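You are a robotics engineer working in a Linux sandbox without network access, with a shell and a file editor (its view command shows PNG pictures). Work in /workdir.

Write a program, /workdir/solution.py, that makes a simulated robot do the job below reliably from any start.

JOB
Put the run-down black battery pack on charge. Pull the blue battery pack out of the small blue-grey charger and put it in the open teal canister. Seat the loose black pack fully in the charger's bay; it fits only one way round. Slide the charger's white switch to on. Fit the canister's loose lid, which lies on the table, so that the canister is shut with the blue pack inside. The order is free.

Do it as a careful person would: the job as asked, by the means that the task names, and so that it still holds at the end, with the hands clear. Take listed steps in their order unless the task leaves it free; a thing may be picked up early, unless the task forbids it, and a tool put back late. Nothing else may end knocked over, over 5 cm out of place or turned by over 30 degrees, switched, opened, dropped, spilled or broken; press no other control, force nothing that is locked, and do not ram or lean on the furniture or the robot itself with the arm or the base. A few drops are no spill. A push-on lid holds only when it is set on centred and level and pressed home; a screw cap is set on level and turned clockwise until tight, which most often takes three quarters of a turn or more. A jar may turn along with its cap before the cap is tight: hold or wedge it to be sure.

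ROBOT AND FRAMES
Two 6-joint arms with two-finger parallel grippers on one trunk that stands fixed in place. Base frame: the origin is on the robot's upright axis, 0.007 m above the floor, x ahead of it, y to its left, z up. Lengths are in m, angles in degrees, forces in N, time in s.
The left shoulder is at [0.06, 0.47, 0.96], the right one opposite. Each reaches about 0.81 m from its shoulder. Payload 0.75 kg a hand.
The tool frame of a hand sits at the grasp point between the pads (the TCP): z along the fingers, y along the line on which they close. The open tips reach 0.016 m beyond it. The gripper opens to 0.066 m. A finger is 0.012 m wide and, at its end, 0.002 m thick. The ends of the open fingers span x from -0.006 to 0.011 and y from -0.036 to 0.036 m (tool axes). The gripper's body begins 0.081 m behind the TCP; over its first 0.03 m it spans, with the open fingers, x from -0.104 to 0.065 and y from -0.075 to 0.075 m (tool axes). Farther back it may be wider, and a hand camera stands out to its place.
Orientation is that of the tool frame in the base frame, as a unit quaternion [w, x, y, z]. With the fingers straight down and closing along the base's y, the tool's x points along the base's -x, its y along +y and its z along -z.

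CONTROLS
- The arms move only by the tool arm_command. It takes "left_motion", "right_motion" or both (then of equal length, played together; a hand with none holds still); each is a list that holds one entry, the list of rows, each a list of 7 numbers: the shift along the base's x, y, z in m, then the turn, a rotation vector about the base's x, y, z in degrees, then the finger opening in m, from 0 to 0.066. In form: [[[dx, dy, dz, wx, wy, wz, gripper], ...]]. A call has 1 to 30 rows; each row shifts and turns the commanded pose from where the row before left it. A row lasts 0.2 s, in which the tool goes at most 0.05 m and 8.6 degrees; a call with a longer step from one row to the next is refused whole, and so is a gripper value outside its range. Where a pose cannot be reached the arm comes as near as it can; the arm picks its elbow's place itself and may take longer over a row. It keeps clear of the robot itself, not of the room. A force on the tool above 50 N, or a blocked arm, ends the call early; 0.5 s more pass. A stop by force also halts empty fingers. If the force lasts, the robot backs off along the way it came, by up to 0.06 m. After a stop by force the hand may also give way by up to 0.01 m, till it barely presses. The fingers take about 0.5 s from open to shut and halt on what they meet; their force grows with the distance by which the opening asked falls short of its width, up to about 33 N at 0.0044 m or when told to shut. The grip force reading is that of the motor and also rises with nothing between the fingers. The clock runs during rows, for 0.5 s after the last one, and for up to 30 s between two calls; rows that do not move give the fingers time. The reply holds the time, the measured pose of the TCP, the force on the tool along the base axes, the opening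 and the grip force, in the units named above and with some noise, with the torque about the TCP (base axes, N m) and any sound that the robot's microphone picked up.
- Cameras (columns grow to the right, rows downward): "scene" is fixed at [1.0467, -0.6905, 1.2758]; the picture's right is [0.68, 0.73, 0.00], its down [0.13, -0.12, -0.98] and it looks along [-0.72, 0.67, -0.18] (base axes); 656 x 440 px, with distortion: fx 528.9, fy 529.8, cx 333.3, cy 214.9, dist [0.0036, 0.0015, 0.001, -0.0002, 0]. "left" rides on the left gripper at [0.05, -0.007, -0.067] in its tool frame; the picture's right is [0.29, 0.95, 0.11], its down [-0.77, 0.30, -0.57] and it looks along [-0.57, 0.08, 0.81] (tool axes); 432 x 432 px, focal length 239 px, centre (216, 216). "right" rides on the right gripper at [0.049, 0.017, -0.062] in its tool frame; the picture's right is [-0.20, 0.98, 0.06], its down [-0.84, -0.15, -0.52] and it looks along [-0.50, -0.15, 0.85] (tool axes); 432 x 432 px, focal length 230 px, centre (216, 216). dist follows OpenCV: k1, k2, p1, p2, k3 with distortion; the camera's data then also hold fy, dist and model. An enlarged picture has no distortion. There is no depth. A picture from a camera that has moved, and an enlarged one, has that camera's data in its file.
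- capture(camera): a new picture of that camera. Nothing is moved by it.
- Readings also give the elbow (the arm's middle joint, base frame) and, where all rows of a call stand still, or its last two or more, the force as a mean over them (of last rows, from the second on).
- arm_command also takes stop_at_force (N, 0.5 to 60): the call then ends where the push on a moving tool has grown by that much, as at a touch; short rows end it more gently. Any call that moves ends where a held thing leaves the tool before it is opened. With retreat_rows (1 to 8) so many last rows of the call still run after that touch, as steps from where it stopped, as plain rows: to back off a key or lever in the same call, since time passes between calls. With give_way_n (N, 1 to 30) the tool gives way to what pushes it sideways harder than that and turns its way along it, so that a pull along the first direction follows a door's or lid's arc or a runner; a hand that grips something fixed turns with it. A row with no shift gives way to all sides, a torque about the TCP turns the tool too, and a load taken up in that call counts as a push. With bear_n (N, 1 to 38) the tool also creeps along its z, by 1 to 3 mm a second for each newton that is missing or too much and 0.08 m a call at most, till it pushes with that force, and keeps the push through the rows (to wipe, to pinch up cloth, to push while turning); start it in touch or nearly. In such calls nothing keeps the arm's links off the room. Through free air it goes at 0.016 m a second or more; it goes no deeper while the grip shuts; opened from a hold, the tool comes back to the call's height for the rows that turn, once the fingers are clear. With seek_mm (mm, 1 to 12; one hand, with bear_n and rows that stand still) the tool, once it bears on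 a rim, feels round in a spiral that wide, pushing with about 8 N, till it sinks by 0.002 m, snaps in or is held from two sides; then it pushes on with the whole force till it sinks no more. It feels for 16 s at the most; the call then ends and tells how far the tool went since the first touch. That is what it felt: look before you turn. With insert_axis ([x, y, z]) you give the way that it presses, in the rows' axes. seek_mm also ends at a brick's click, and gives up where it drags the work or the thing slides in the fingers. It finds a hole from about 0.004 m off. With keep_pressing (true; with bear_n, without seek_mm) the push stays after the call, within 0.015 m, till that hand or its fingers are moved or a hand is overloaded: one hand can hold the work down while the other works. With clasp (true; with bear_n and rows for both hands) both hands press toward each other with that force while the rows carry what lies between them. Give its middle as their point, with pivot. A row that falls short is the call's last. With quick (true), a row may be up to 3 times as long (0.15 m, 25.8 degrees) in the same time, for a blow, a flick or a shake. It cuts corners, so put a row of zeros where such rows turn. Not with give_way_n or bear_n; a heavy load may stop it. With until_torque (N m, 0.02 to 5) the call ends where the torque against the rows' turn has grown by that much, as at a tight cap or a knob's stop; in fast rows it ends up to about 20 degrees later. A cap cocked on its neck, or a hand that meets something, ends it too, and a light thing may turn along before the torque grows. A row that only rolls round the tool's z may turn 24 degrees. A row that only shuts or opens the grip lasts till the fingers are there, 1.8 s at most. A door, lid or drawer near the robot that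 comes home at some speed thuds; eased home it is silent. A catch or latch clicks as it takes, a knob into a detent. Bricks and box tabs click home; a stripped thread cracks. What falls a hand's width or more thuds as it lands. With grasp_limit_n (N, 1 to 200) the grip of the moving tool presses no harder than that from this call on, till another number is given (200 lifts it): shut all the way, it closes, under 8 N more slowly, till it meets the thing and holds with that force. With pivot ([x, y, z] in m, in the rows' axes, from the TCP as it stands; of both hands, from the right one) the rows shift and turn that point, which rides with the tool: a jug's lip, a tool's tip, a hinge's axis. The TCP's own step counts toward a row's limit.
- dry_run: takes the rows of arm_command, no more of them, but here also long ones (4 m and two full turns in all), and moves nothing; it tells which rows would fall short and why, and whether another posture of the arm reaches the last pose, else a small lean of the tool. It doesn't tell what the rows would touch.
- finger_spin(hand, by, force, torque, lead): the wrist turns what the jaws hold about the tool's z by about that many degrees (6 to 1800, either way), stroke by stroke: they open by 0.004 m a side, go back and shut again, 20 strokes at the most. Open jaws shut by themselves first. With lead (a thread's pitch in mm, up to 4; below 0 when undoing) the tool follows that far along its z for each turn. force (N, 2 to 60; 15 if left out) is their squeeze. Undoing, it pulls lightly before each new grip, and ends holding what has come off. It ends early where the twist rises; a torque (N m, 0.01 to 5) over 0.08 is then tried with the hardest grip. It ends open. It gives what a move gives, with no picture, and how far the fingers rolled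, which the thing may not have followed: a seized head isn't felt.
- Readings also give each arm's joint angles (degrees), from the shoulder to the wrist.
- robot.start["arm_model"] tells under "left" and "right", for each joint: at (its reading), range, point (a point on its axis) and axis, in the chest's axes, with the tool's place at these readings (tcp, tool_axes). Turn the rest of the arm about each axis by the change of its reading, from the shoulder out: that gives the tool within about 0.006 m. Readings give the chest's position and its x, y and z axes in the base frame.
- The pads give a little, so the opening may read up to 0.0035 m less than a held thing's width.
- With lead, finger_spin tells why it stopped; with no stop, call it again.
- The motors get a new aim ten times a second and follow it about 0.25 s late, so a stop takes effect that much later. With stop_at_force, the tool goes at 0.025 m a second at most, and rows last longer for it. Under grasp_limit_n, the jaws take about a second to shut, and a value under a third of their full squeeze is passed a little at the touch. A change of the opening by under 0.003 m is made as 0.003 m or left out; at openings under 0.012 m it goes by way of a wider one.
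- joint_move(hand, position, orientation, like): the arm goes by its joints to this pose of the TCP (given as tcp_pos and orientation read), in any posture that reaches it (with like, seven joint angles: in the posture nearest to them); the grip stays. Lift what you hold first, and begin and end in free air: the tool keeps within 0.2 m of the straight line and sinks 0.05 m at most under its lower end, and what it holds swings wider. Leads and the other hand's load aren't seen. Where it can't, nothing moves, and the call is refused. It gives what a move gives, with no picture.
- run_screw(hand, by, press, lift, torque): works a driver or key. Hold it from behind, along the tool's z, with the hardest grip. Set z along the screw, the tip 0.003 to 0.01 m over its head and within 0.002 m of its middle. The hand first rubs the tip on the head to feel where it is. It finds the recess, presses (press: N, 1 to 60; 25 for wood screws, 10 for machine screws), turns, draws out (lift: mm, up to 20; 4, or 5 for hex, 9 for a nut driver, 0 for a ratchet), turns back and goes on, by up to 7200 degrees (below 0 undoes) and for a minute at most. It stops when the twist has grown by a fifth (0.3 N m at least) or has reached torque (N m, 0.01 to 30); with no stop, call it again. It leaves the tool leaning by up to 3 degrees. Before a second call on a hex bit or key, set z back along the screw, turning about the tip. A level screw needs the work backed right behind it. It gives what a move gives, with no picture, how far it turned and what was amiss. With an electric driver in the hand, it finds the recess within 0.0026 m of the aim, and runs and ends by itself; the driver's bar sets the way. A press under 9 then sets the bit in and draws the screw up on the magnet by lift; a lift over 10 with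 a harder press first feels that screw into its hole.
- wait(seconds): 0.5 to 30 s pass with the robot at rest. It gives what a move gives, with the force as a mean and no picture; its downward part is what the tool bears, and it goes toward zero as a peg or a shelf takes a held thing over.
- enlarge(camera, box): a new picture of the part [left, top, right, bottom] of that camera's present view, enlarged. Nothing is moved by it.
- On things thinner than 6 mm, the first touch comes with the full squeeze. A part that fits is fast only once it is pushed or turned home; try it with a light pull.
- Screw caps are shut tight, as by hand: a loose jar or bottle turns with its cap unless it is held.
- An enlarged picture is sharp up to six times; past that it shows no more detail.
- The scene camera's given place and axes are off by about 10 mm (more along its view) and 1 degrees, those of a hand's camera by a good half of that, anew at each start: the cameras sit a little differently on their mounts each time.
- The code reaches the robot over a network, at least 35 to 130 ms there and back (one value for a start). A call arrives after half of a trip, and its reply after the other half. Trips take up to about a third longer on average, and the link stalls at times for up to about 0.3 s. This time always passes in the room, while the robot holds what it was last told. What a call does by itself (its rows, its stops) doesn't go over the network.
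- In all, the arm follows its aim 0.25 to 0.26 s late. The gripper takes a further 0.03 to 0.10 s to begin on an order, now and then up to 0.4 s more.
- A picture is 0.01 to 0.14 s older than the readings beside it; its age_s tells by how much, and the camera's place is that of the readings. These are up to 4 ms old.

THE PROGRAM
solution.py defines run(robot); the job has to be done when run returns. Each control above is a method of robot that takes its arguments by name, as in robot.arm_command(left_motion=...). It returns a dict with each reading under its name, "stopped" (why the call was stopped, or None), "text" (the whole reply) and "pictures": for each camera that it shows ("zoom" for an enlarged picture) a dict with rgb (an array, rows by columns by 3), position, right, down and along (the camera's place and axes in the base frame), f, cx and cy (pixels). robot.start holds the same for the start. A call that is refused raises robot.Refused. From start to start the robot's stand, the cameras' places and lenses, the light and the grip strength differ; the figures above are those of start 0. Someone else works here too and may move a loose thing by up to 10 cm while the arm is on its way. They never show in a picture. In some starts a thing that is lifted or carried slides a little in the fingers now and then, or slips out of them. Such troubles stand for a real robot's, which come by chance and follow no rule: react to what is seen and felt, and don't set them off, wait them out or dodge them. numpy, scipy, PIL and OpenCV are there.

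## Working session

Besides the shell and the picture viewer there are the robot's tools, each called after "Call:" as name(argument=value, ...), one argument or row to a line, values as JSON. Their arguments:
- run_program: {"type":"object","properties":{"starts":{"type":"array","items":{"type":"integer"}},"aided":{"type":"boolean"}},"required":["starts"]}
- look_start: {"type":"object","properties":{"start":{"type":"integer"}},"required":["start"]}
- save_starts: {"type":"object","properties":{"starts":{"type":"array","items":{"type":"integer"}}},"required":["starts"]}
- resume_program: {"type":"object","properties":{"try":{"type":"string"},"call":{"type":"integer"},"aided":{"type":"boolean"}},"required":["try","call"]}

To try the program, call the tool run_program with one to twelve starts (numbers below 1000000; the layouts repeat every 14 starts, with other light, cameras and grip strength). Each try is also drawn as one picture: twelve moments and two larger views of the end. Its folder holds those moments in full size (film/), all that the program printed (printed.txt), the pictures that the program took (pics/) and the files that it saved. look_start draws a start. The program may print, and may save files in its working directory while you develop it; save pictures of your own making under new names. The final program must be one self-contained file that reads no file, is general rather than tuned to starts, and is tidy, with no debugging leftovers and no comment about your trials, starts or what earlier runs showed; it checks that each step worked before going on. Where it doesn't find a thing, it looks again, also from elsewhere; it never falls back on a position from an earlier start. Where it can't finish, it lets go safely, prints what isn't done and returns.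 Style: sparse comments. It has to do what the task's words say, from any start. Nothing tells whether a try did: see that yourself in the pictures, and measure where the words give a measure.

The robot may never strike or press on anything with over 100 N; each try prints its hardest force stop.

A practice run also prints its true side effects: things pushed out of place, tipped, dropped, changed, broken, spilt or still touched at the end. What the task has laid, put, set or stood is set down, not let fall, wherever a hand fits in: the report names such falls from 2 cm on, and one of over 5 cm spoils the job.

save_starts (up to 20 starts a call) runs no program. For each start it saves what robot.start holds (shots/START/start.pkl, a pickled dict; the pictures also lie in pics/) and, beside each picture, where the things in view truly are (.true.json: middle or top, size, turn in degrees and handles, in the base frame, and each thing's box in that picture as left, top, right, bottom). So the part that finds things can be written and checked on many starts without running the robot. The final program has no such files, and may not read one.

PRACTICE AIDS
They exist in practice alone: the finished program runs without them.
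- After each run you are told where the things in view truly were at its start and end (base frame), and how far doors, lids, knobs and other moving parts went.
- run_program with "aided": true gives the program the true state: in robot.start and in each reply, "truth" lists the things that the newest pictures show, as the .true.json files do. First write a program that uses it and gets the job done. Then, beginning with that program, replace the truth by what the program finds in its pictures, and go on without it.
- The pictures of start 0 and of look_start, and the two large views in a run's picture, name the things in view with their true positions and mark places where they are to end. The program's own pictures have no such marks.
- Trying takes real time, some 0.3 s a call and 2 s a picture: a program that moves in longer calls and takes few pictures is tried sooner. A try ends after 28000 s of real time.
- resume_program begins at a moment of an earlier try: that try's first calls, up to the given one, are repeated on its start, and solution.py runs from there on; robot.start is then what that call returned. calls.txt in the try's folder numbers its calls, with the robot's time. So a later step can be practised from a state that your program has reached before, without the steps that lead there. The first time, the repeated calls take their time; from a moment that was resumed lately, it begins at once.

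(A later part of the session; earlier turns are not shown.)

```bash
cd /workdir && cat src/40_things.py src/50_bench.py
```

```text
# ---------------------------------------------------------------- the things

PACK_SIZE = np.array([0.024, 0.046, 0.03])
BAY = np.array([0.02, 0, 0.0337])  # foot of a seated pack in the charger's frame, whose x points to its rear
DECK, COLLAR = 0.0297, 0.0377
SWITCH_OFF, SWITCH_TRAVEL = np.array([-0.028, -0.012, 0.037]), 0.014
CAN_RADIUS, CAN_HEIGHT, CAN_FLOOR = 0.053, 0.135, 0.004
LID_RADIUS, SKIRT, DOME, KNOB, LID_HEIGHT = 0.0555, 0.015, 0.024, 0.039, 0.044


def has_colour_of(name, view, pose):
    """Whether enough of the pixels that glare has not washed out are of this thing's colour."""
    def within(shape):
        return view.outline(pose(shape.corners())) > view.hidden

    region = within(pose.model)
    red, green, blue = pixels = view.rgb[region].T + 8.0
    tinted = (green > 1.2 * red) & (blue > 1.15 * red)
    if name == "blue pack":
        tinted &= (blue > 1.35 * red) & (blue > np.minimum(1.05 * green, 258))
    elif name == "black pack":
        tinted = pixels.max(0) > 1.45 * pixels.min(0)
    share = (tinted.sum() + 3) / ((tinted | (blue < 258)).sum() + 10)
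    if name == "lid":
        knob = tinted[within(LID.parts[1])[region]]
        return share > 0.55 and knob.sum() < 0.85 * len(knob) + 5
    return {"black pack": share < 0.35, "blue pack": share > 0.25}.get(name, True)


def pack_box(base=(0, 0, 0), size=PACK_SIZE, **weights):
    return Box(base - size * [0.5, 0.5, 0], base + size * [0.5, 0.5, 1], 0.002, **weights)


def switch_box(slid=0.0, **weights):
    middle, half = SWITCH_OFF - slid * Y, np.array([0.008, 0.007, 0.007])
    return Box(middle - half, middle + half, 0.002, **weights)


def charger_model(*more):
    return Model(Box([-0.05, -0.05, 0], [0.05, 0.05, DECK], 0.0035),
                 Box([0.0045, -0.0267, DECK - 0.001], [0.0355, 0.0267, COLLAR], 0.001, weight=0.5), *more)


class Pack(Model):
    """A battery pack as it lies: its size and the direction of its top in a level frame."""

    def __init__(self, size=PACK_SIZE, top=Z):
        super().__init__(pack_box(size=size))
        self.size, self.top, self.middle = size, top, size * Z / 2

    def face(self, normal, extent=0.7, count=25):
        a, b = sorted(np.eye(3)[np.abs(normal) < 0.5], key=self.size.dot)
        u, v = np.meshgrid(*[np.linspace(-extent, extent, count)] * 2)
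        return self.middle + (normal + u[..., None] * a + v[..., None] * b) * self.size / 2

    def marks(self, view, pose, normal):
        """What a face bears, or None where the picture does not tell."""
        uv = view.project(pose(self.face(normal)))
        if unit(pose.inv()(view.pose.p) - self.middle) @ normal < 0.35 or view.shows(uv).mean() < 0.9:
            return None
        tone = sample(view.tone, uv)
        gold, grey = tone[..., 0] - tone[..., 2], tone.mean(2)
        middle, ends = grey[8:17], min(grey[:5, 9:16].mean(), grey[-5:, 9:16].mean())
        if np.abs(middle - cv2.GaussianBlur(middle, (0, 0), 3)).mean() > 2.8:
            return "label"
        if np.mean(gold > max(np.median(gold), 0) + 20) > 0.04 or ends > middle.mean() + 12:
            return "contacts"
        return "nothing" if middle.mean() < 300 else None

    def misfit(self, view, pose):
        """How much the look of the upper face speaks against this pack lying here."""
        margins = sample(view.tone, view.project(pose(self.face(Z, 0.78, 10)[:, ::9]))).mean(2)
        grain = np.median(np.abs(np.diff(margins, 2, 0)), 0).min()
        wrong = ("nothing", "contacts") if self.top[0] else ("label",)
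        return 0.03 * max(grain - 4, 0) + 0.15 * (self.marks(view, pose, Z) in wrong)

    def as_seen(self, view, pose):
        """The same pack with its top where the picture says: opposite the contacts, or by the label's bolder line."""
        for normal in (self.top, -self.top):
            marks = self.marks(view, pose, normal)
            if marks in ("nothing", "contacts"):
                return Pack(self.size, normal if marks == "nothing" else -normal)
        if self.top[0] and self.marks(view, pose, Z) == "label":
            grey = sample(view.tone, view.project(pose(self.face(Z)))).mean(2)
            ink = np.maximum(grey - cv2.erode(grey, np.ones((9, 9))) - 6, 0.01)
            bolder = np.average(self.face(Z)[..., 0], weights=ink)
            if abs(bolder) > 0.001:
                return Pack(self.size, np.sign(bolder) * X)
        return self

    def tipped(self, side):
        """The pack turned so that this side comes up, and its new frame in the old one."""
        R = swing(Z, side).round()
        pack = Pack(np.abs(self.size @ R), self.top @ R)
        return pack, Pose(self.middle - R @ pack.middle, R)


LIES = [Pack(), Pack().tipped(X)[0], Pack().tipped(Y)[0]]
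CANISTER = Model(Tube([(CAN_RADIUS - 0.0005, 0), (CAN_RADIUS - 0.0005, CAN_HEIGHT)]))
LID = Model(Round([(LID_RADIUS, 0.0005), (LID_RADIUS, SKIRT - 0.002), (0.053, 0.0165), (0.03, DOME)]),
            Round([(0.008, 0.034), (0.0107, 0.037), (0.0107, 0.041), (0.008, LID_HEIGHT)], count=24))


class Table:
    """Where things stand, estimated in one Kalman filter with the table's height and the arms' offsets."""

    def __init__(self, arms, names):
        self.slots = {arm: np.arange(9) + 9 * i + 1 for i, arm in enumerate(arms)}
        self.slots.update({name: np.arange(4) + 4 * i + 19 for i, name in enumerate(names)})  # x, y, yaw, size error
        offsets = np.radians([0.5, 1, 1, 2.2, 2, 2, 0.4, 0.4, 0.4])
        self.doubt = np.diag(np.r_[1, offsets, offsets, np.tile([0, 0, 0, 0.012], len(names))] ** 2)
        self.state = np.zeros(len(self.doubt))
        for i, arm in enumerate(arms):
            arm.offsets = self.state[9 * i + 1:9 * i + 10]
        self.known, self.perched = set(), {}

    @property
    def height(self):
        return self.state[0]

    def __getitem__(self, name):
        x, y, yaw, _ = self.state[self.slots[name]]
        return self.perched.get(name) or Pose([x, y, self.height], turn(yaw * Z))

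    def put(self, name, pose, perched=False):
        """Notes a thing's rough place; a perched one lies on another thing or leans against it."""
        slots = self.slots[name][:3]
        self.state[slots] = *pose.p[:2], np.radians(pose.yaw)
        self.doubt[slots, slots] += np.array([0.1, 0.1, 1]) ** 2
        self.perched[name] = pose if perched else None
        self.known.add(name)

    def see(self, arm, name, pose):
        """Takes in a sighting; False if it cannot be right."""
        own, mine, eye = self.slots[name], self.slots[arm], arm.camera.p
        H = np.zeros((6, len(self.state)))
        H[:, mine] = arm.sensitivity(pose.p)
        H[[0, 1, 5, 2], [*own[:3], 0]] = -1
        H[:3, own[3]] = eye - pose.p
        tilt, spin = 0.3 if name == "charger" else 2.5, 1e4 if name in ("canister", "lid") else 0.3
        noise = 0.5 * pose.spread + np.diag(np.r_[[0.0004] * 3, np.radians([tilt, tilt, spin])] ** 2)
        state, doubt = self.state.copy(), self.doubt.copy()
        for moved in ((False, True) if name in self.known else (True,)):
            if moved:
                state[own[:3]] = *pose.p[:2], np.radians(pose.yaw)
                doubt[own[:3], own[:3]] += np.array([0.1, 0.1, 1]) ** 2
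            x, y, yaw, size = state[own]
            error = np.r_[eye + (np.array([x, y, state[0]]) - eye) * (1 + size) - pose.p,
                          rotvec(swing(pose.R[:, 2], Z))[:2], np.radians(wrap(np.degrees(yaw) - pose.yaw))]
            weight = np.linalg.inv(H @ doubt @ H.T + noise)
            self.surprise = error @ weight @ error
            if self.surprise < (40 if moved else 20):
                gain = doubt @ H.T @ weight
                self.state[:], self.doubt = state + gain @ error, doubt - gain @ H @ doubt
                self.perched[name] = None
                self.known.add(name)
                return True
        return False

    def drift(self, arm):
        mine = self.slots[arm]
        self.doubt[mine, mine] += np.radians([0.03, 0.04, 0.06, 0.1, 0.1, 0.1, 0.02, 0.02, 0.02]) ** 2


# ---------------------------------------------------------------- seeing things and getting about

class Bench:
    """Keeps track of the things and moves the working arm among them."""

    SLACK, LOOSE = [0.01, 0.01, 0.01, 2.5, 2.5, 5], [0.01, 0.01, 0.01, 15, 15, 15]

    def __init__(self, robot):
        self.arms = [Arm(robot, side) for side in ("right", "left")]
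        self.arm = min(self.arms, key=lambda arm: round(abs(arm.pose.p[1]), 2))
        self.models = {"canister": CANISTER, "charger": charger_model(pack_box(BAY), switch_box()),
                       "lid": LID, "blue pack": Pack(), "black pack": Pack()}
        self.table = Table(self.arms, self.models)
        self.held = self.grasp = self.view = self.charger_place = None
        self.fallen = set()
        self.way_round = {}  # a pack looks alike from both sides, so its yaw is taken to be the one nearer to this

    def best_fit(self, view, name, guesses, slack, share=0.55):
        """The fit from these (model, pose) guesses that the picture bears out best, showing that share of its edges."""
        def merit(pose):
            model = pose.model
            if pose.count < share * model.edges(pose.inv()(view.pose.p))[:, 6].sum():
                return 0
            if not has_colour_of(name, view, pose):
                return 0
            if isinstance(model, Pack):
                unlikely = 0.04 * (model is not self.models[name]) + np.interp(pose.tilt, (6, 12), (0, 0.08))
                return pose.score - model.misfit(view, pose) - unlikely
            return pose.score

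        fits = sorted((fit(view, model, pose, slack) for model, pose in guesses), key=merit, reverse=True)
        fits = [polish(view, f.model, Pose(f.p, f.R if f.tilt > 8 else about(Z, f.yaw)), slack, f)
                for f in fits[:4] if merit(f) > 0.3]
        return max((f for f in fits if merit(f) > 0.7), key=merit, default=None)

    def guesses(self, view, name, heights, near=None):
        """Likely models and poses of a thing standing at one of these heights, near a place or all over the picture."""
        model, found = self.models[name], []
        models, level, yaws, turns, keep = [model], {"canister": CAN_HEIGHT, "lid": SKIRT / 2}.get(name), [0], [0], 2
        if name == "charger":
            level, yaws, turns = DECK, np.arange(-45, 45, 6), [0, 90, 180, 270]
        elif isinstance(model, Pack):
            yaws, keep = np.arange(-90, 90, 10), 6
            if near is not None or name in self.fallen:
                models += [lie for lie in LIES if lie.size[2] != model.size[2]]
        for model, height in itertools.product(models, heights):
            centre = view.at_height(view.c * [1, 0.8] if near is None else view.project(near), height)
            radius = 0.85 * np.linalg.norm(centre - view.pose.p) if near is None else 0.035
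            poses = search(view, model, centre, level or model.size[2], radius, yaws, keep)
            found += [(model, pose @ Pose(R=about(Z, yaw))) for pose in poses for yaw in turns]
        return found

    def track(self, view, name, wanted):
        """Fits a thing where it is known to be."""
        place, share = self.table[name], 0.55 if not wanted else 0.15 if name == "canister" else 0.3
        slack = self.LOOSE if name in self.fallen else self.SLACK
        guesses = [(self.models[name], place)]
        if wanted:
            guesses += [(self.models[name], fit(view, self.models[name], place, [0.006, 0.006, 0.001, 0.3, 0.3, 3], capture=capture))
                        for capture in (12, 20)]
        pose = self.best_fit(view, name, guesses, slack, share)
        if wanted and pose and isinstance(pose.model, Pack) and pose.score < 0.92:
            pose = self.best_fit(view, name, guesses + self.guesses(view, name, [place.p[2]], place.p), slack, share)
        return pose

    def hunt(self, view, name):
        """Searches the whole picture for a thing that stands on the table."""
        heights, slack = [self.table.height], self.SLACK
        if not self.table.known:
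            heights, slack = view.pose.p[2] - np.geomspace(0.24, 0.48, 9), [0.02, 0.02, 0.02, 4, 4, 6]
        return self.best_fit(view, name, self.guesses(view, name, heights), slack)

    def hunt_fallen(self, view, name):
        """Searches the whole picture for a thing that may lie on or against another, but not for the bay's outline."""
        heights = self.table.height + np.array([0, DECK / 2, COLLAR, CAN_HEIGHT - SKIRT][:3 + (name == "lid")])
        bay, eye = self.table["charger"]([BAY[0], 0, COLLAR]), view.pose.p

        def clear_of_bay(model, pose):
            return model is LID or angle(pose(2 * model.middle) - eye, bay - eye) * np.linalg.norm(bay - eye) > 0.25

        guesses = [guess for guess in self.guesses(view, name, heights) if clear_of_bay(*guess)]
        pose = self.best_fit(view, name, guesses, self.LOOSE)
        return pose if pose and clear_of_bay(pose.model, pose) else None

    def rested(self, name, pose):
        """A pack's pose slid along the line of sight, which a picture leaves vague, to where it has support."""
        model = pose.model
        points, ray = pose(model.skin() * [0.6, 0.6, 1]), unit(pose(model.middle) - self.view.pose.p) * 0.002
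        way = 1 if self.gap(points, [name]) > 0 else -1
        steps = next((n for n in range(30) if way * self.gap(points + way * n * ray, [name]) <= 0), 0)
        return pose.shifted(way * steps * ray)

    def note(self, name, pose):
        """Takes in a sighting; False if it cannot be right."""
        table, model, rest = self.table, pose.model, pose
        if isinstance(model, Pack):
            if abs(wrap(pose.yaw - self.way_round.get(name, table["charger"].yaw))) > 90:
                pose.R = pose.R @ about(Z, 180)
            model, rest = model.as_seen(self.view, pose), self.rested(name, pose)
        if name in self.fallen and (pose.tilt > 10 or rest.p[2] > table.height + 0.012):
            table.put(name, rest, perched=True)
        elif not table.see(self.arm, name, pose):
            return False
        self.models[name] = model
        return True

    def fit_held_lid(self, view):
        slack, pivot, rng = np.array([0.004, 0.0005, 0.004, 8, 8, 8]), KNOB * Z, np.random.default_rng(0)
        best = fit(view, LID, self.grasp, slack, pivot=pivot)
        for scale, capture in itertools.product([0.4] * 5 + [1.3] * 40 + [0.4] * 10, (30, 6)):
            if best.score > 0.85:
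                break
            base, off = best if scale < 1 else self.grasp, rng.normal(size=6) * slack * scale
            first = base.turned(turn(np.radians(off[3:])), base(pivot)).shifted(off[:3])
            best = max(best, fit(view, LID, self.grasp, slack, first, pivot, capture), key=lambda f: f.score)
        return best

    def fit_held_pack(self, view, pack):
        """Seen from above, only the flat of the upper face counts: other edges are easily mixed up with the bay's."""
        top, model = 2 * pack.middle, pack
        if angle(self.grasp.inv()(view.pose.p) - top, Z) < 28:
            model = pack_box(top - 0.004 * Z, np.r_[pack.size[:2] - 0.0016, 0.004], foot=1, crease=0)
        fits = [fit(view, model, start, [0.003, 0.0015, 0.003, 1, 3, 1], pivot=top, capture=4)
                for start in (self.grasp, *slid([view], model, self.grasp, (0.012, 0.002, 0.013), 8))]
        return max(fits, key=lambda f: f.score - 15 * np.linalg.norm(f(top) - self.grasp(top)))

    def regard_load(self):
        """Measures how the held thing sits in the fingers."""
        view, model = copy.copy(self.view), self.models[self.held]
        view.pose = self.arm.pose.inv() @ view.pose
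        if model is LID:
            best = self.fit_held_lid(view)
        else:
            view.hidden = 0 * view.hidden
            best = self.fit_held_pack(view, model)
            if best.score > 0.75:
                self.models[self.held] = model.as_seen(self.view, self.arm.pose @ best)
        if best.score > 0.6:
            self.grasp = best

    def look(self, *wanted):
        """Takes a picture, refreshes all known things in it and searches it for the wanted ones.

        Gives the things seen, each with whether the sighting is a sure one.
        """
        arm, table, seen = self.arm, self.table, {}
        view = self.view = arm.look()
        table.drift(arm)
        if self.held:
            self.regard_load()
            view.hidden |= view.outline((arm.pose @ self.grasp)(self.models[self.held].corners()), 6)
        rest = copy.copy(view)
        for name, known in [(n, True) for n in self.models if n in table.known] + [(n, False) for n in wanted]:
            if name not in seen and name != self.held:
                fallen = name in self.fallen
                pose = self.track(view if fallen else rest, name, name in wanted) if known else self.hunt(rest, name)
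                if fallen and not known and not (pose and pose.score > 0.85):
                    pose = self.hunt_fallen(view, name) or pose
                if pose and self.note(name, pose):
                    seen[name] = known or (pose.score > 0.87 and not fallen)
                    rest.hidden = rest.hidden | view.outline(pose(pose.model.corners()), 1)
                    view.pose = rest.pose = arm.camera
        return seen

    def shown(self, points, hand):
        """The share of the points that would show past the fingers and their load from a hand pose."""
        view = copy.copy(self.view)
        view.pose = hand @ self.arm.on_tool
        return view.shows(view.project(points), 15).mean()

    def look_at(self, point, name, aside):
        """Looks down at a point for a thing, from as near to above it as the arm gets."""
        arm, options = self.arm, []
        bearing = heading(point - arm.shoulder)
        for back, lean, more in itertools.product(np.arange(0, 0.3, 0.03), range(30, 61, 6), (0, 12)):
            R = attitude(bearing + (aside + more) * arm.outward, lean)
            eye = point - R @ [-0.085, 0, 0.33] - back * about(Z, bearing) @ X
            options.append(Pose(eye - R @ arm.on_tool.p, R))
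        spot = next((pose for pose in options if self.room(pose) > 0.03 and arm.reaches(pose)), None)
        if spot is None:
            return {}
        self.travel(spot)
        return self.look(name)

    def find(self, name, near=None):
        """Looks for a thing from here, then round its last place, then all round the charger."""
        table, seen = self.table, self.look(name)
        charger = table["charger"].p
        near = (table[name].p if near is None else near) * [1, 1, 0] + table.height * Z
        wider = [charger + [x, y, 0] for x in (-0.2, -0.03, 0.14) for y in (-0.3, -0.1, 0.1, 0.3)]
        places = [near, near - 0.1 * Y, near + 0.1 * Y, near, *sorted(wider, key=lambda p: np.linalg.norm(p - near))]
        for i, place in enumerate(places):
            if seen.get(name):
                break
            if i == 3 and name not in ("canister", "charger"):
                self.fallen.add(name)
            seen = self.look_at(place, name, 40 if i % 4 == 3 else 12)
            if name in seen and not seen[name]:
                seen = self.look_at(table[name].p, name, 26)
        if not seen.get(name):
            raise Trouble(f"cannot find the {name}")

    def survey(self, attempt):
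        """Finds the charger from the height at which the hands start, then the other things round it."""
        table, arms = self.table, sorted(self.arms, key=lambda arm: arm is not self.arm)
        for (x, y), arm in itertools.product(((0.42, 0.2), (0.45, 0.45), (0.38, 0.03)), arms):
            point = np.array([x, y * arm.outward, arm.chain(arm.home)[0].p[2]])
            azimuth = heading(point - arm.shoulder) + 25 * arm.outward
            spot = next(filter(arm.reaches, (Pose(point, attitude(azimuth, lean)) for lean in range(38, 70, 6))), None)
            if spot:
                self.use(arm)
                self.travel(spot)
                if self.look("charger"):
                    break
        else:
            raise Trouble("cannot find the charger")
        self.find("canister", near=table["charger"].p)
        for name, beside, ahead in (("lid", "canister", 0.15), ("black pack", "charger", -0.15)):
            with contextlib.suppress(Trouble):
                self.find(name, near=table[beside].p + ahead * X)
        self.charger_place = table["charger"].p

    def use(self, arm):
        if arm is not self.arm:
            self.park()
            self.arm = arm

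    def park(self):
        arm = self.arm
        place = [arm.shoulder[0] + 0.26, arm.shoulder[1], arm.chain(arm.home)[0].p[2] + 0.03]
        self.travel(Pose(place, attitude(25 * arm.outward, 25)))

    def gap(self, points, skip=()):
        """The least distance from the points to the table and the things on it."""
        gaps = [self.models[name].gap(self.table[name].inv()(points)) for name in self.table.known if name not in skip]
        return min([2 * (points[:, 2].min() - self.table.height), *gaps])

    def room(self, pose, opening=None, skip=()):
        """The gap round the hand and its load."""
        points = hand_points(self.arm.opening if opening is None else opening)
        if self.held and self.held not in skip:
            points = np.vstack([points, self.grasp(self.models[self.held].skin())])
        return self.gap(pose(points), skip)

    def choose(self, options, skip=(), opening=lambda pose: OPEN):
        """Of poses listed best first, the first with ample room and reach, or else the one with most; None if none."""
        most, choice = 0.0, None
        for pose in options:
            room = min(self.room(pose, opening(pose), skip), 0.003 + self.arm.spare(pose.shifted(0.012 * Z)))
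            if room > most + 0.002 and self.arm.reaches(pose) and self.arm.reaches(self.arm.raised(pose, 0.05)):
                most, choice = room, pose
                choice.room = room
                if room > 0.014:
                    break
        return choice

    def approach(self, name, plan, height=0.045):
        """Hovers over the pose that `plan` gives, and plans anew till a look at the named thing changes nothing."""
        hover = None
        for _ in range(6):
            target = plan()
            if target is None:
                raise Trouble("there is no room for the hand")
            before, hover = hover, self.arm.raised(target, height)
            if not hover.near(self.arm.pose, 0.012, 8):
                self.travel(hover)
            if before and hover.near(before, 0.012, 8):
                return target
            if name:
                self.find(name)
            else:
                self.look()
        raise Trouble("things keep moving")

    def travel(self, target):
        """Goes to a pose by the lowest way that keeps clear of everything."""
        arm = self.arm
        goal = arm.posture(target)
        if goal is None:
            raise Trouble("a place is out of reach")
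        if arm.adrift:
            arm.anchor()
        ends, best = [(pose.p, self.room(pose)) for pose in (arm.pose, target)], (-np.inf, None)
        rises = np.array(list(itertools.product((0, 0.03, 0.06, 0.1, 0.15, 0.22), repeat=2)))
        for first, last in sorted(rises, key=lambda rise: 4 * max(rise + [arm.pose.p[2], target.p[2]]) + sum(rise)):
            vias = [arm.solve(arm.raised(arm.chain(q)[0], rise), q).clip(*arm.limits.T)
                    for q, rise in ((arm.q, first), (goal, last)) if rise]
            path = [q for a, b in zip([arm.q, *vias], [*vias, goal]) for q in arm.sweep(a, b)]
            poses = [arm.chain(q)[0] for q in path]
            spare = min(self.room(pose) - min([0.03] + [room - 0.003 + 0.2 * np.linalg.norm(pose.p - p) for p, room in ends])
                        for pose in poses)
            best = max(best, (spare, path), key=lambda option: option[0])
            if spare > 0:
                break
        if best[0] < -0.02:
            raise Trouble("the way is not clear")
        arm.follow(best[1])
```

```bash
cd /workdir && cat src/60_job.py
```

```text
# ---------------------------------------------------------------- picking up and putting down

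class Handler(Bench):
    def __init__(self, robot):
        super().__init__(robot)
        self.picked_at = {}

    def nearest_arm(self, *names):
        return min(self.arms, key=lambda arm: max(np.linalg.norm(arm.shoulder - self.table[name].p) for name in names))

    def bearing(self, name):
        return heading(self.table[name].p - self.arm.shoulder)

    def side(self):
        """To which side of the arm's plane the hand points; to change that, the wrist has to roll right round."""
        pose = self.arm.pose
        return np.sign(wrap(heading(pose.R[:, 0]) - heading(pose.p - self.arm.shoulder)))

    def hold(self, name, pose):
        """Notes a thing as held; the pads have centred it, and squared it if it is a pack."""
        model, grasp = self.models[name], self.arm.pose.inv() @ pose
        grip = grasp(model.parts[-1].corners().mean(0))
        if isinstance(model, Pack):
            grasp = grasp.turned(swing(grasp.R @ grasp.R[1].round(), Y), grip)
        self.held, self.grasp = name, grasp.shifted(-grip * Y)
        self.table.known.discard(name)
        self.fallen.discard(name)

    def pick(self, name, *kinds):
        """Picks a thing up. Each kind gives grasps in the thing's frame; a later kind serves where none before does."""
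        arm, table = self.arm, self.table

        def width(hand):
            return np.ptp(table[name](self.models[name].parts[-1].corners()) @ hand.R[:, 1])

        def opening(hand):
            return min(width(hand) + 0.021, OPEN)

        def plan():
            for kind in kinds:
                if choice := self.choose((table[name] @ grasp for grasp in kind()), [name], opening):
                    return choice
            table.known.discard(name)
            raise Trouble(f"cannot get at the {name}")

        if name not in table.known:
            self.find(name)
        target = self.approach(name, plan)
        arm.move(target.shifted(0.016 * Z), opening=opening(target))
        arm.settle(target)
        arm.grip(0)
        if not -0.006 < arm.opening - width(target) < 0.003:
            self.fallen.add(name)
            raise Trouble(f"the fingers missed the {name}")
        if not table.perched[name]:
            self.picked_at[name] = target
        self.hold(name, table[name])
        arm.lift(0.015)
        self.look()

    def leave(self, lost=False):
        """Notes that the load is no longer held."""
        name, pose, self.held = self.held, self.arm.pose @ self.grasp, None
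        self.table.put(name, pose)
        self.way_round[name] = pose.yaw
        if lost:
            self.table.known.remove(name)
            self.fallen.add(name)

    def let_go(self):
        self.arm.grip(min(self.arm.opening + 0.011, OPEN))
        self.arm.lift(0.04)
        self.arm.grip(OPEN)

    def spot(self, grasps):
        """A hand pose that stands the load before the charger, such that one of the grasps can take it again."""
        arm, charger, most, choice = self.arm, self.table["charger"], 0, None
        hand = self.grasp.inv()
        hand = hand.shifted(-min(hand(hand_points(OPEN))[:, 2].min(), 0) * Z)
        ahead = self.bearing("charger") - heading(hand.R[:, 2])
        for aside, x, y in itertools.product((20, 35, 50, -20, 70, -50, 90, -90, 120, -120, 150, -150, 180),
                                             (-0.11, -0.14, -0.17, -0.2), (-0.02, 0.01, -0.05, 0.04, -0.09)):
            place = Pose(charger([x, y, 0]), about(Z, ahead + aside * arm.outward))
            here = self.choose([(place @ hand).shifted(0.01 * Z)])
            if here and here.room > most + 0.002:
                again = self.choose([place @ grasp for grasp in grasps], skip=[self.held]) if grasps else here
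                room = min(here.room, again.room) if again else 0
                if room > most + 0.002:
                    most, choice = room, place @ hand
                if room > 0.014:
                    break
        return choice

    def set_down(self, grasps=()):
        arm = self.arm
        before = self.picked_at.get(self.held)
        target = self.approach(None, lambda: (self.spot(grasps) or before) if grasps else (before or self.spot(())), 0.04)
        arm.move(target.shifted(0.01 * Z))
        arm.touch_down(target.p[2])
        self.leave()
        self.let_go()

    def any_grasps(self, name):
        size = self.models[name].size
        azimuths = sorted(range(0, 360, 90), key=lambda a: abs(wrap(self.table[name].yaw + a - self.bearing(name))))
        for off, lean, azimuth in itertools.product((0, -1, 1), (25, 35, 12, 45, 0, -15, -30, 55), azimuths):
            aside = about(Z, azimuth) @ X * off * (size / 2 - 0.008)
            yield by_tips(aside + (size[2] - (0.011 if off else 0.016)) * Z, attitude(azimuth, lean))

    def righting_grasps(self, name):
        """Grasps halfway between a pack's upper face and the side that has to come up."""
        pack = self.models[name]
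        sides = (X, -X) if pack.top[2] or name == "blue pack" else (pack.top,)
        attitudes = [attitude(heading(-way * side), way * lean) for lean in (40, 35, 45) for side in sides for way in (1, -1)]
        return [by_tips(pack.middle + 0.002 * R[:, 2], R) for R in attitudes]

    def fetch(self, name, grasps):
        """Gets a pack into the fingers by one of the grasps, setting it down and taking it anew as often as needed."""
        def toppled():
            top = self.models[name].top
            return top[0] != 0 if name == "blue pack" else top[2] < 1

        def wanted():
            return self.righting_grasps(name) if toppled() else grasps()

        for _ in range(8):
            if self.held:
                hand = self.grasp.inv()
                if any(hand.near(grasp, 0.009, 14) and hand(TIP * Z)[2] > grasp(TIP * Z)[2] - 0.006 for grasp in wanted()):
                    if not toppled():
                        return
                    self.models[name], frame = self.models[name].tipped(-unit(hand.R[:, 2] * [1, 1, 0]).round())
                    self.grasp = self.grasp @ frame
                self.set_down(wanted())
            self.pick(name, wanted, lambda: self.any_grasps(name))
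        raise Trouble(f"cannot get a good hold of the {name}")

    def press(self, forces):
        """Bears down harder and harder till something snaps in."""
        arm, q = self.arm, self.arm.q
        with contextlib.suppress(Trouble):
            for force in forces:
                if not arm.snapped:
                    arm.bear(force, q)
            arm.bear(4)

    def press_home(self, top):
        """Presses the load into its seat through the grip and, if that does not hold, with the fingertips on its top."""
        arm, name = self.arm, self.held
        self.press((14, 22, 28, 34))
        pose, self.held = arm.pose @ self.grasp, None
        self.table.put(name, pose, perched=True)
        self.way_round[name] = pose.yaw
        self.fallen.add(name)
        on_top = by_toes(pose(top * Z), arm.pose.R)
        self.persist(lambda attempt: self.let_go())
        if not arm.snapped:
            arm.grip(0.03)
            arm.settle(on_top.shifted(0.008 * Z))
            arm.touch_down(on_top.p[2])
            self.press((14, 24, 32, 40))
            self.persist(lambda attempt: arm.lift(0.04))
            arm.grip(OPEN)
        if not arm.snapped:
            raise Trouble(f"the {name} does not snap in")
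        self.table.known.remove(name)

    def persist(self, step):
        for attempt in range(8):
            try:
                if attempt:
                    self.recover()
                return step(attempt)
            except Trouble:
                if attempt == 7:
                    raise

    def recover(self):
        """After a mishap: finds out whether the load is still there, and backs off upward."""
        arm = self.arm
        if self.held:
            arm.grip(0)
            if arm.opening < 0.012:
                self.leave(lost=True)
        else:
            arm.grip(min(arm.opening + 0.006, OPEN))
        for _ in range(4):
            arm.lift(0.03)
            if self.room(arm.pose, OPEN) > 0.003:
                break
        if not self.held:
            arm.grip(OPEN)


# ---------------------------------------------------------------- the job

class Job(Handler):
    presses = 0

    def over_collar(self, lean):
        """Fingers astride the pack in the bay, their tips on the charger behind it."""
        charger = self.table["charger"]
        toe = [0.047, 0, max(DECK, COLLAR - 0.0115 / np.tan(np.radians(lean + 17.8)))]
        return charger @ by_toes(np.array(toe), attitude(0, lean))

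    def lever_out(self, height, force):
        """The fingertips hold the light charger down while the fingers lever the pack out."""
        arm, width = self.arm, self.arm.opening
        arm.grip(width + 0.0035)
        arm.touch_down(height)
        arm.bear(force)
        arm.grip(0)
        if arm.opening > width + 0.002:
            raise Trouble("a finger is caught on the charger")
        gripped = arm.pose
        for _ in range(3):
            pose = arm.pose
            arm.move(pose.turned(about(pose.R[:, 1], -2.5), pose([0, 0, TIP]) + 0.05 * Z), press=force - 4)
            if arm.popped:
                break
        arm.move(arm.pose.shifted(0.003 * Z), 0.0007, press=0)
        return gripped

    def pull_blue(self, attempt):
        if self.held or "blue pack" in self.fallen:
            return
        self.use(self.nearest_arm("charger"))
        arm = self.arm

        def plan():
            return self.over_collar(next((a + 8 for a in range(23, 47) if arm.reaches(self.over_collar(a))), 54))

        target = self.approach("charger", plan)
        arm.move(target.shifted(0.014 * Z), opening=0.06)
        arm.settle(target.shifted(0.007 * Z), 0.002)
        arm.grip(0)
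        if not -0.009 < arm.opening - PACK_SIZE[1] < -0.002:
            raise Trouble("the fingers missed the blue pack")
        gripped = arm.pose if arm.popped else self.lever_out(target.p[2], min(24 + 4 * attempt, 32))
        if arm.popped:
            arm.lift(0.009)
        if not arm.popped:
            arm.move(gripped.shifted(0.001 * Z), 0.002, press=0)
            raise Trouble("the blue pack does not come out")
        self.hold("blue pack", arm.pose @ gripped.inv() @ self.table["charger"] @ Pose(BAY))
        self.models["charger"] = charger_model(switch_box())
        arm.lift(0.025)
        self.look()

    def across(self):
        """Grasps across the pack near one end, which leave the hand narrow enough for the canister."""
        _, length, height = self.models["blue pack"].size
        least = angle(self.way_in(1)[-1].R[:, 2], -Z) - 6
        return [by_tips(np.array([0, (length / 2 - 0.01) * way, height - 0.009]), attitude(90 * way, lean))
                for lean in (least, least + 8, least + 16) for way in (1, -1)]

    def way_in(self, side):
        """Poses that lead the fingers down the middle of the canister, as upright and as deep as the hand goes."""
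        canister, azimuth, way = self.table["canister"], self.bearing("canister") + 14 * side, []

        def pose(height, lean):
            inside = np.clip((CAN_HEIGHT - height) / np.cos(np.radians(lean)), 0, 0.065)
            tips = canister.p + about(Z, azimuth) @ [0.004 + inside * np.sin(np.radians(lean)), 0, height]
            return by_tips(tips, attitude(azimuth, lean))

        for height in np.arange(CAN_HEIGHT + 0.06, 0.03, -0.005):
            best = next(filter(self.arm.reaches, (pose(height, lean) for lean in range(14, 56))), None)
            if best is None or CANISTER.gap(canister.inv()(best(HAND_BODY))) < 0.002:
                break
            way.append(best)
        if len(way) < 17:
            raise Trouble("the canister is out of reach")
        return way

    def blue_is_inside(self):
        """Looks into the canister for a patch that is bluer than its white floor."""
        self.approach("canister", lambda: self.way_in(self.side())[0], 0)
        if not self.view.pose.near(self.arm.camera, 0.02, 10):
            self.look()
        view, canister, wall = self.view, self.table["canister"], CANISTER.parts[0]
        floor, mouth = (view.outline(canister(wall.ring(CAN_RADIUS - 0.004, z))) for z in (CAN_FLOOR, CAN_HEIGHT))
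        red, _, blue = view.rgb[(floor & mouth) > view.hidden].T + 8.0
        return len(red) > 50 and np.mean(blue / red > 1.2 * np.median(blue / red)) > 0.025

    def stow_blue(self, attempt):
        arm, table = self.arm, self.table
        over_mouth = np.linalg.norm((table["blue pack"].p - table["canister"].p)[:2]) < CAN_RADIUS + 0.04
        if not self.held and "blue pack" not in table.known and over_mouth and self.blue_is_inside():
            return
        self.fetch("blue pack", self.across)
        side = self.side()
        self.approach("canister", lambda: self.way_in(side)[0], 0)
        way = self.way_in(side)
        postures = [arm.posture(pose) for pose in way]
        arm.follow(postures[1:-6:2])
        arm.settle(way[-6])
        arm.follow(postures[-5:], press=0)
        arm.grip(arm.opening + 0.005)
        self.leave(lost=True)
        arm.grip(0.02)
        arm.follow(postures[:-6:-1] + postures[-6::-2], press=0)
        arm.grip(OPEN)
        if not self.blue_is_inside():
            raise Trouble("the blue pack is not in the canister")

    def by_ends(self):
        """Grasps by the pack's ends, leaning so that the arm reaches the bay with them."""
        def grasp(lean):
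            return by_tips(np.array([0.005, 0, 0.014]), attitude(0, lean))

        over_bay = self.table["charger"] @ Pose(BAY + 0.03 * Z)
        least = next((lean for lean in range(30, 50, 2) if self.arm.reaches(over_bay @ grasp(lean - 4))), 50)
        return [grasp(least + more) for more in (0, -4, 8)]

    def pack_in_bay(self):
        """Looks at the charger, which may have slid, and gives the held pack's pose from the middle of the bay."""
        self.table.put("charger", self.table["charger"])
        self.look("charger")
        return (self.table["charger"] @ Pose(BAY)).inv() @ self.arm.pose @ self.grasp

    def seat_black(self, attempt):
        """One corner goes in first and is slid into the bay's corner, which guides the rest."""
        arm, table = self.arm, self.table
        if self.presses == 3:
            self.presses += 1
            self.way_round["black pack"] += 180  # it does not fit this way round
        self.fetch("black pack", self.by_ends)

        def seated():
            return table["charger"] @ Pose(BAY) @ self.grasp.inv()

        arm.move(self.approach("charger", seated, 0.035).shifted(0.014 * Z))
        self.look("charger")
        charger = table["charger"]
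        toward = np.array([-1, np.sign(charger.inv()(arm.shoulder)[1]), 0])
        corner, slide = toward * PACK_SIZE / 2, 0.003
        tilted = seated().turned(turn(charger.R @ np.radians([-5 * toward[1], -7, 0])), charger(BAY + corner))
        arm.settle(tilted.shifted(0.008 * Z - 0.002 * charger.R @ toward))
        arm.touch_down(tilted.p[2] + 0.002)
        floor = arm.pose.p[2]
        arm.bear(6)
        for press in (5, 2, 0):
            place = arm.pose.p + charger.R @ (toward * slide)
            arm.move(Pose([*place[:2], min(place[2], floor)], tilted.R), 0.0015, press=press)
            gap = (corner - self.pack_in_bay()(corner)) * toward
            if gap.max() < 0.0005:
                break
            slide = np.clip(gap + 0.002, 0, 0.005)
        arm.move(arm.pose.turned(seated().R @ arm.pose.R.T, (arm.pose @ self.grasp)(corner)), 0.0015, press=6)
        if self.pack_in_bay().p[2] > 0.003 + 0.0005 * attempt and not arm.snapped:
            raise Trouble("the black pack has caught on the bay's rim")
        self.presses += 1
        self.press_home(PACK_SIZE[2])
        self.models["charger"] = charger_model(pack_box(BAY), switch_box())

    def put_back(self, attempt):
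        """Takes the charger by the seated pack and slides it back, if it has crept from its place."""
        arm, table = self.arm, self.table
        self.find("charger")
        shift = (self.charger_place - table["charger"].p) * [1, 1, 0]
        if np.linalg.norm(shift) < 0.028 or attempt > 2:
            return

        def plan():
            poses = (table["charger"] @ by_tips(BAY + [0.005, 0, 0.014], attitude(0, lean)) for lean in range(34, 58, 4))
            return next((pose for pose in poses if arm.reaches(pose.shifted(shift + 0.02 * Z))), None)

        target = self.approach("charger", plan)
        arm.settle(target)
        arm.grip(PACK_SIZE[1] - 0.007)
        arm.move(target.shifted(shift), 0.003, press=3)
        self.let_go()
        table.put("charger", table["charger"].shifted(shift))

    def switch_slid(self):
        """How far the switch stands from its off end."""
        self.find("charger")
        charger, tight = self.table["charger"], [0.0007] * 3 + [0.5] * 3
        return max(np.arange(0, SWITCH_TRAVEL + 0.001, 0.002),
                   key=lambda slid: fit(self.view, Model(switch_box(slid)), charger, tight, capture=2).score)

    def switch_on(self, attempt):
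        """One finger goes behind the switch and one against the charger's side, so that the charger stays put."""
        arm, table = self.arm, self.table

        def squeezes():
            for skew, lean in itertools.product((0, 6, 12, 18), range(30, 47, 4)):
                tips = np.array([SWITCH_OFF[0] + 0.001 - 0.0004 * skew * arm.outward, -0.0275, DECK])
                yield table["charger"] @ by_tips(tips, attitude(-skew * arm.outward, lean, 20))

        target = self.approach("charger", lambda: self.choose(squeezes(), skip=["charger"]))
        arm.move(target.shifted(0.02 * Z), opening=0.058)
        arm.settle(target)
        arm.heard = ""
        with contextlib.suppress(Trouble):
            arm.move(target.shifted(table["charger"].R @ [0, -SWITCH_TRAVEL / 2, 0]), 0.002, opening=0.037, press=0)
        for opening in (0.0335, 0.03):
            if "click" not in arm.heard:
                arm.grip(opening)
        self.let_go()
        self.models["charger"] = charger_model(pack_box(BAY), switch_box(SWITCH_TRAVEL))
        if self.switch_slid() < SWITCH_TRAVEL - (0.005 if "click" in arm.heard or attempt else 0.003):
            raise Trouble("the switch is not on")

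    def by_knob(self):
        """Grasps by the lid's knob, leaning so that the arm reaches over the canister with them."""
        arm, over_mouth = self.arm, self.table["canister"]((CAN_HEIGHT + KNOB + 0.01) * Z)
        for lean in range(30, 61, 3):
            if arm.reaches(by_tips(over_mouth, attitude(self.bearing("canister") + 15, lean - 5))):
                for aside, side in itertools.product((12, 8, 18, 25, 33, 42), (1, -1)):
                    R = attitude(self.bearing("lid") - self.table["lid"].yaw + aside * side * arm.outward, lean)
                    yield by_tips(KNOB * Z + 0.008 * R[:, 2], R)

    def shut_canister(self, attempt):
        if not self.held:
            if "lid" not in self.table.known:
                self.find("lid")
            self.use(self.nearest_arm("lid", "canister"))
            self.pick("lid", self.by_knob)
        arm, table, side = self.arm, self.table, self.side()
        seat = (CAN_HEIGHT - 0.012) * Z

        def shut():
            pose = Pose(table["canister"](seat)) @ self.grasp.inv()
            pose = pose.turned(about(Z, self.bearing("canister") + 15 * side - heading(pose.R[:, 0])), table["canister"].p)
            if not arm.reaches(pose.shifted(0.022 * Z)):
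                self.set_down()
                raise Trouble("the lid has turned too far in the fingers")
            return pose

        rim, pose = table["canister"](CANISTER.parts[0].ring(CAN_RADIUS, CAN_HEIGHT)), shut()
        lookouts = [pose.shifted(about(Z, self.bearing("canister") + way) @ [-away, 0, 0.025 + away / 2])
                    for away in (0.06, 0.08, 0.11) for way in range(0, 360, 20)]
        self.travel(max(filter(arm.reaches, lookouts), key=lambda spot: min(self.shown(rim, spot), 0.45), default=lookouts[0]))
        self.find("canister")
        self.travel(arm.raised(shut(), 0.04))
        self.look()
        arm.settle(shut().shifted(0.021 * Z), 0.0012)
        height = shut().p[2]
        for force in (6, 10, 10, 14, 14):
            arm.touch_down(height)
            arm.bear(force)
            self.look()
            lid = table["canister"].inv() @ arm.pose @ self.grasp
            if arm.snapped or (lid.p[2] < seat[2] + 0.004 + 0.001 * attempt and lid.tilt < 6):
                break
            if lid.tilt > 4:  # its low side is over the rim and draws the canister in under it
                arm.move(arm.pose.shifted(0.002 * Z - 0.005 * unit(table["canister"].R @ lid.R[:, 2] * [1, 1, 0])), 0.002, press=0)
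            elif lid.p[2] > seat[2] + 0.009:
                arm.bear(0)
                arm.settle(shut().shifted(0.017 * Z), 0.001)
        else:
            raise Trouble("the lid has caught on the rim")
        self.press_home(DOME)
        self.models["canister"] = Model(Round([(LID_RADIUS, 0), (LID_RADIUS, CAN_HEIGHT + 0.03)]))

    def empty_hand(self, attempt):
        if self.held:
            self.set_down()

    def work(self):
        """Does every step whose earlier step has worked."""
        steps = [("find the things", self.survey, None),
                 ("pull the blue pack out", self.pull_blue, self.survey),
                 ("put the blue pack in the canister", self.stow_blue, self.pull_blue),
                 ("seat the black pack", self.seat_black, self.pull_blue),
                 ("see that the charger is in its place", self.put_back, self.seat_black),
                 ("switch the charger on", self.switch_on, self.seat_black),
                 ("shut the canister", self.shut_canister, self.stow_blue),
                 ("move the hand clear", lambda attempt: self.park(), None)]
        done = [None]
        for words, step, earlier in steps:
            if earlier not in done:
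                print(f"Not done: {words}.")
                continue
            self.arm.heard = ""
            try:
                self.persist(step)
                done.append(step)
            except Trouble as trouble:
                print(f"Not done: {words} ({trouble}).")
                with contextlib.suppress(Trouble):
                    self.recover()
                    self.persist(self.empty_hand)


def run(robot):
    Job(robot).work()
```

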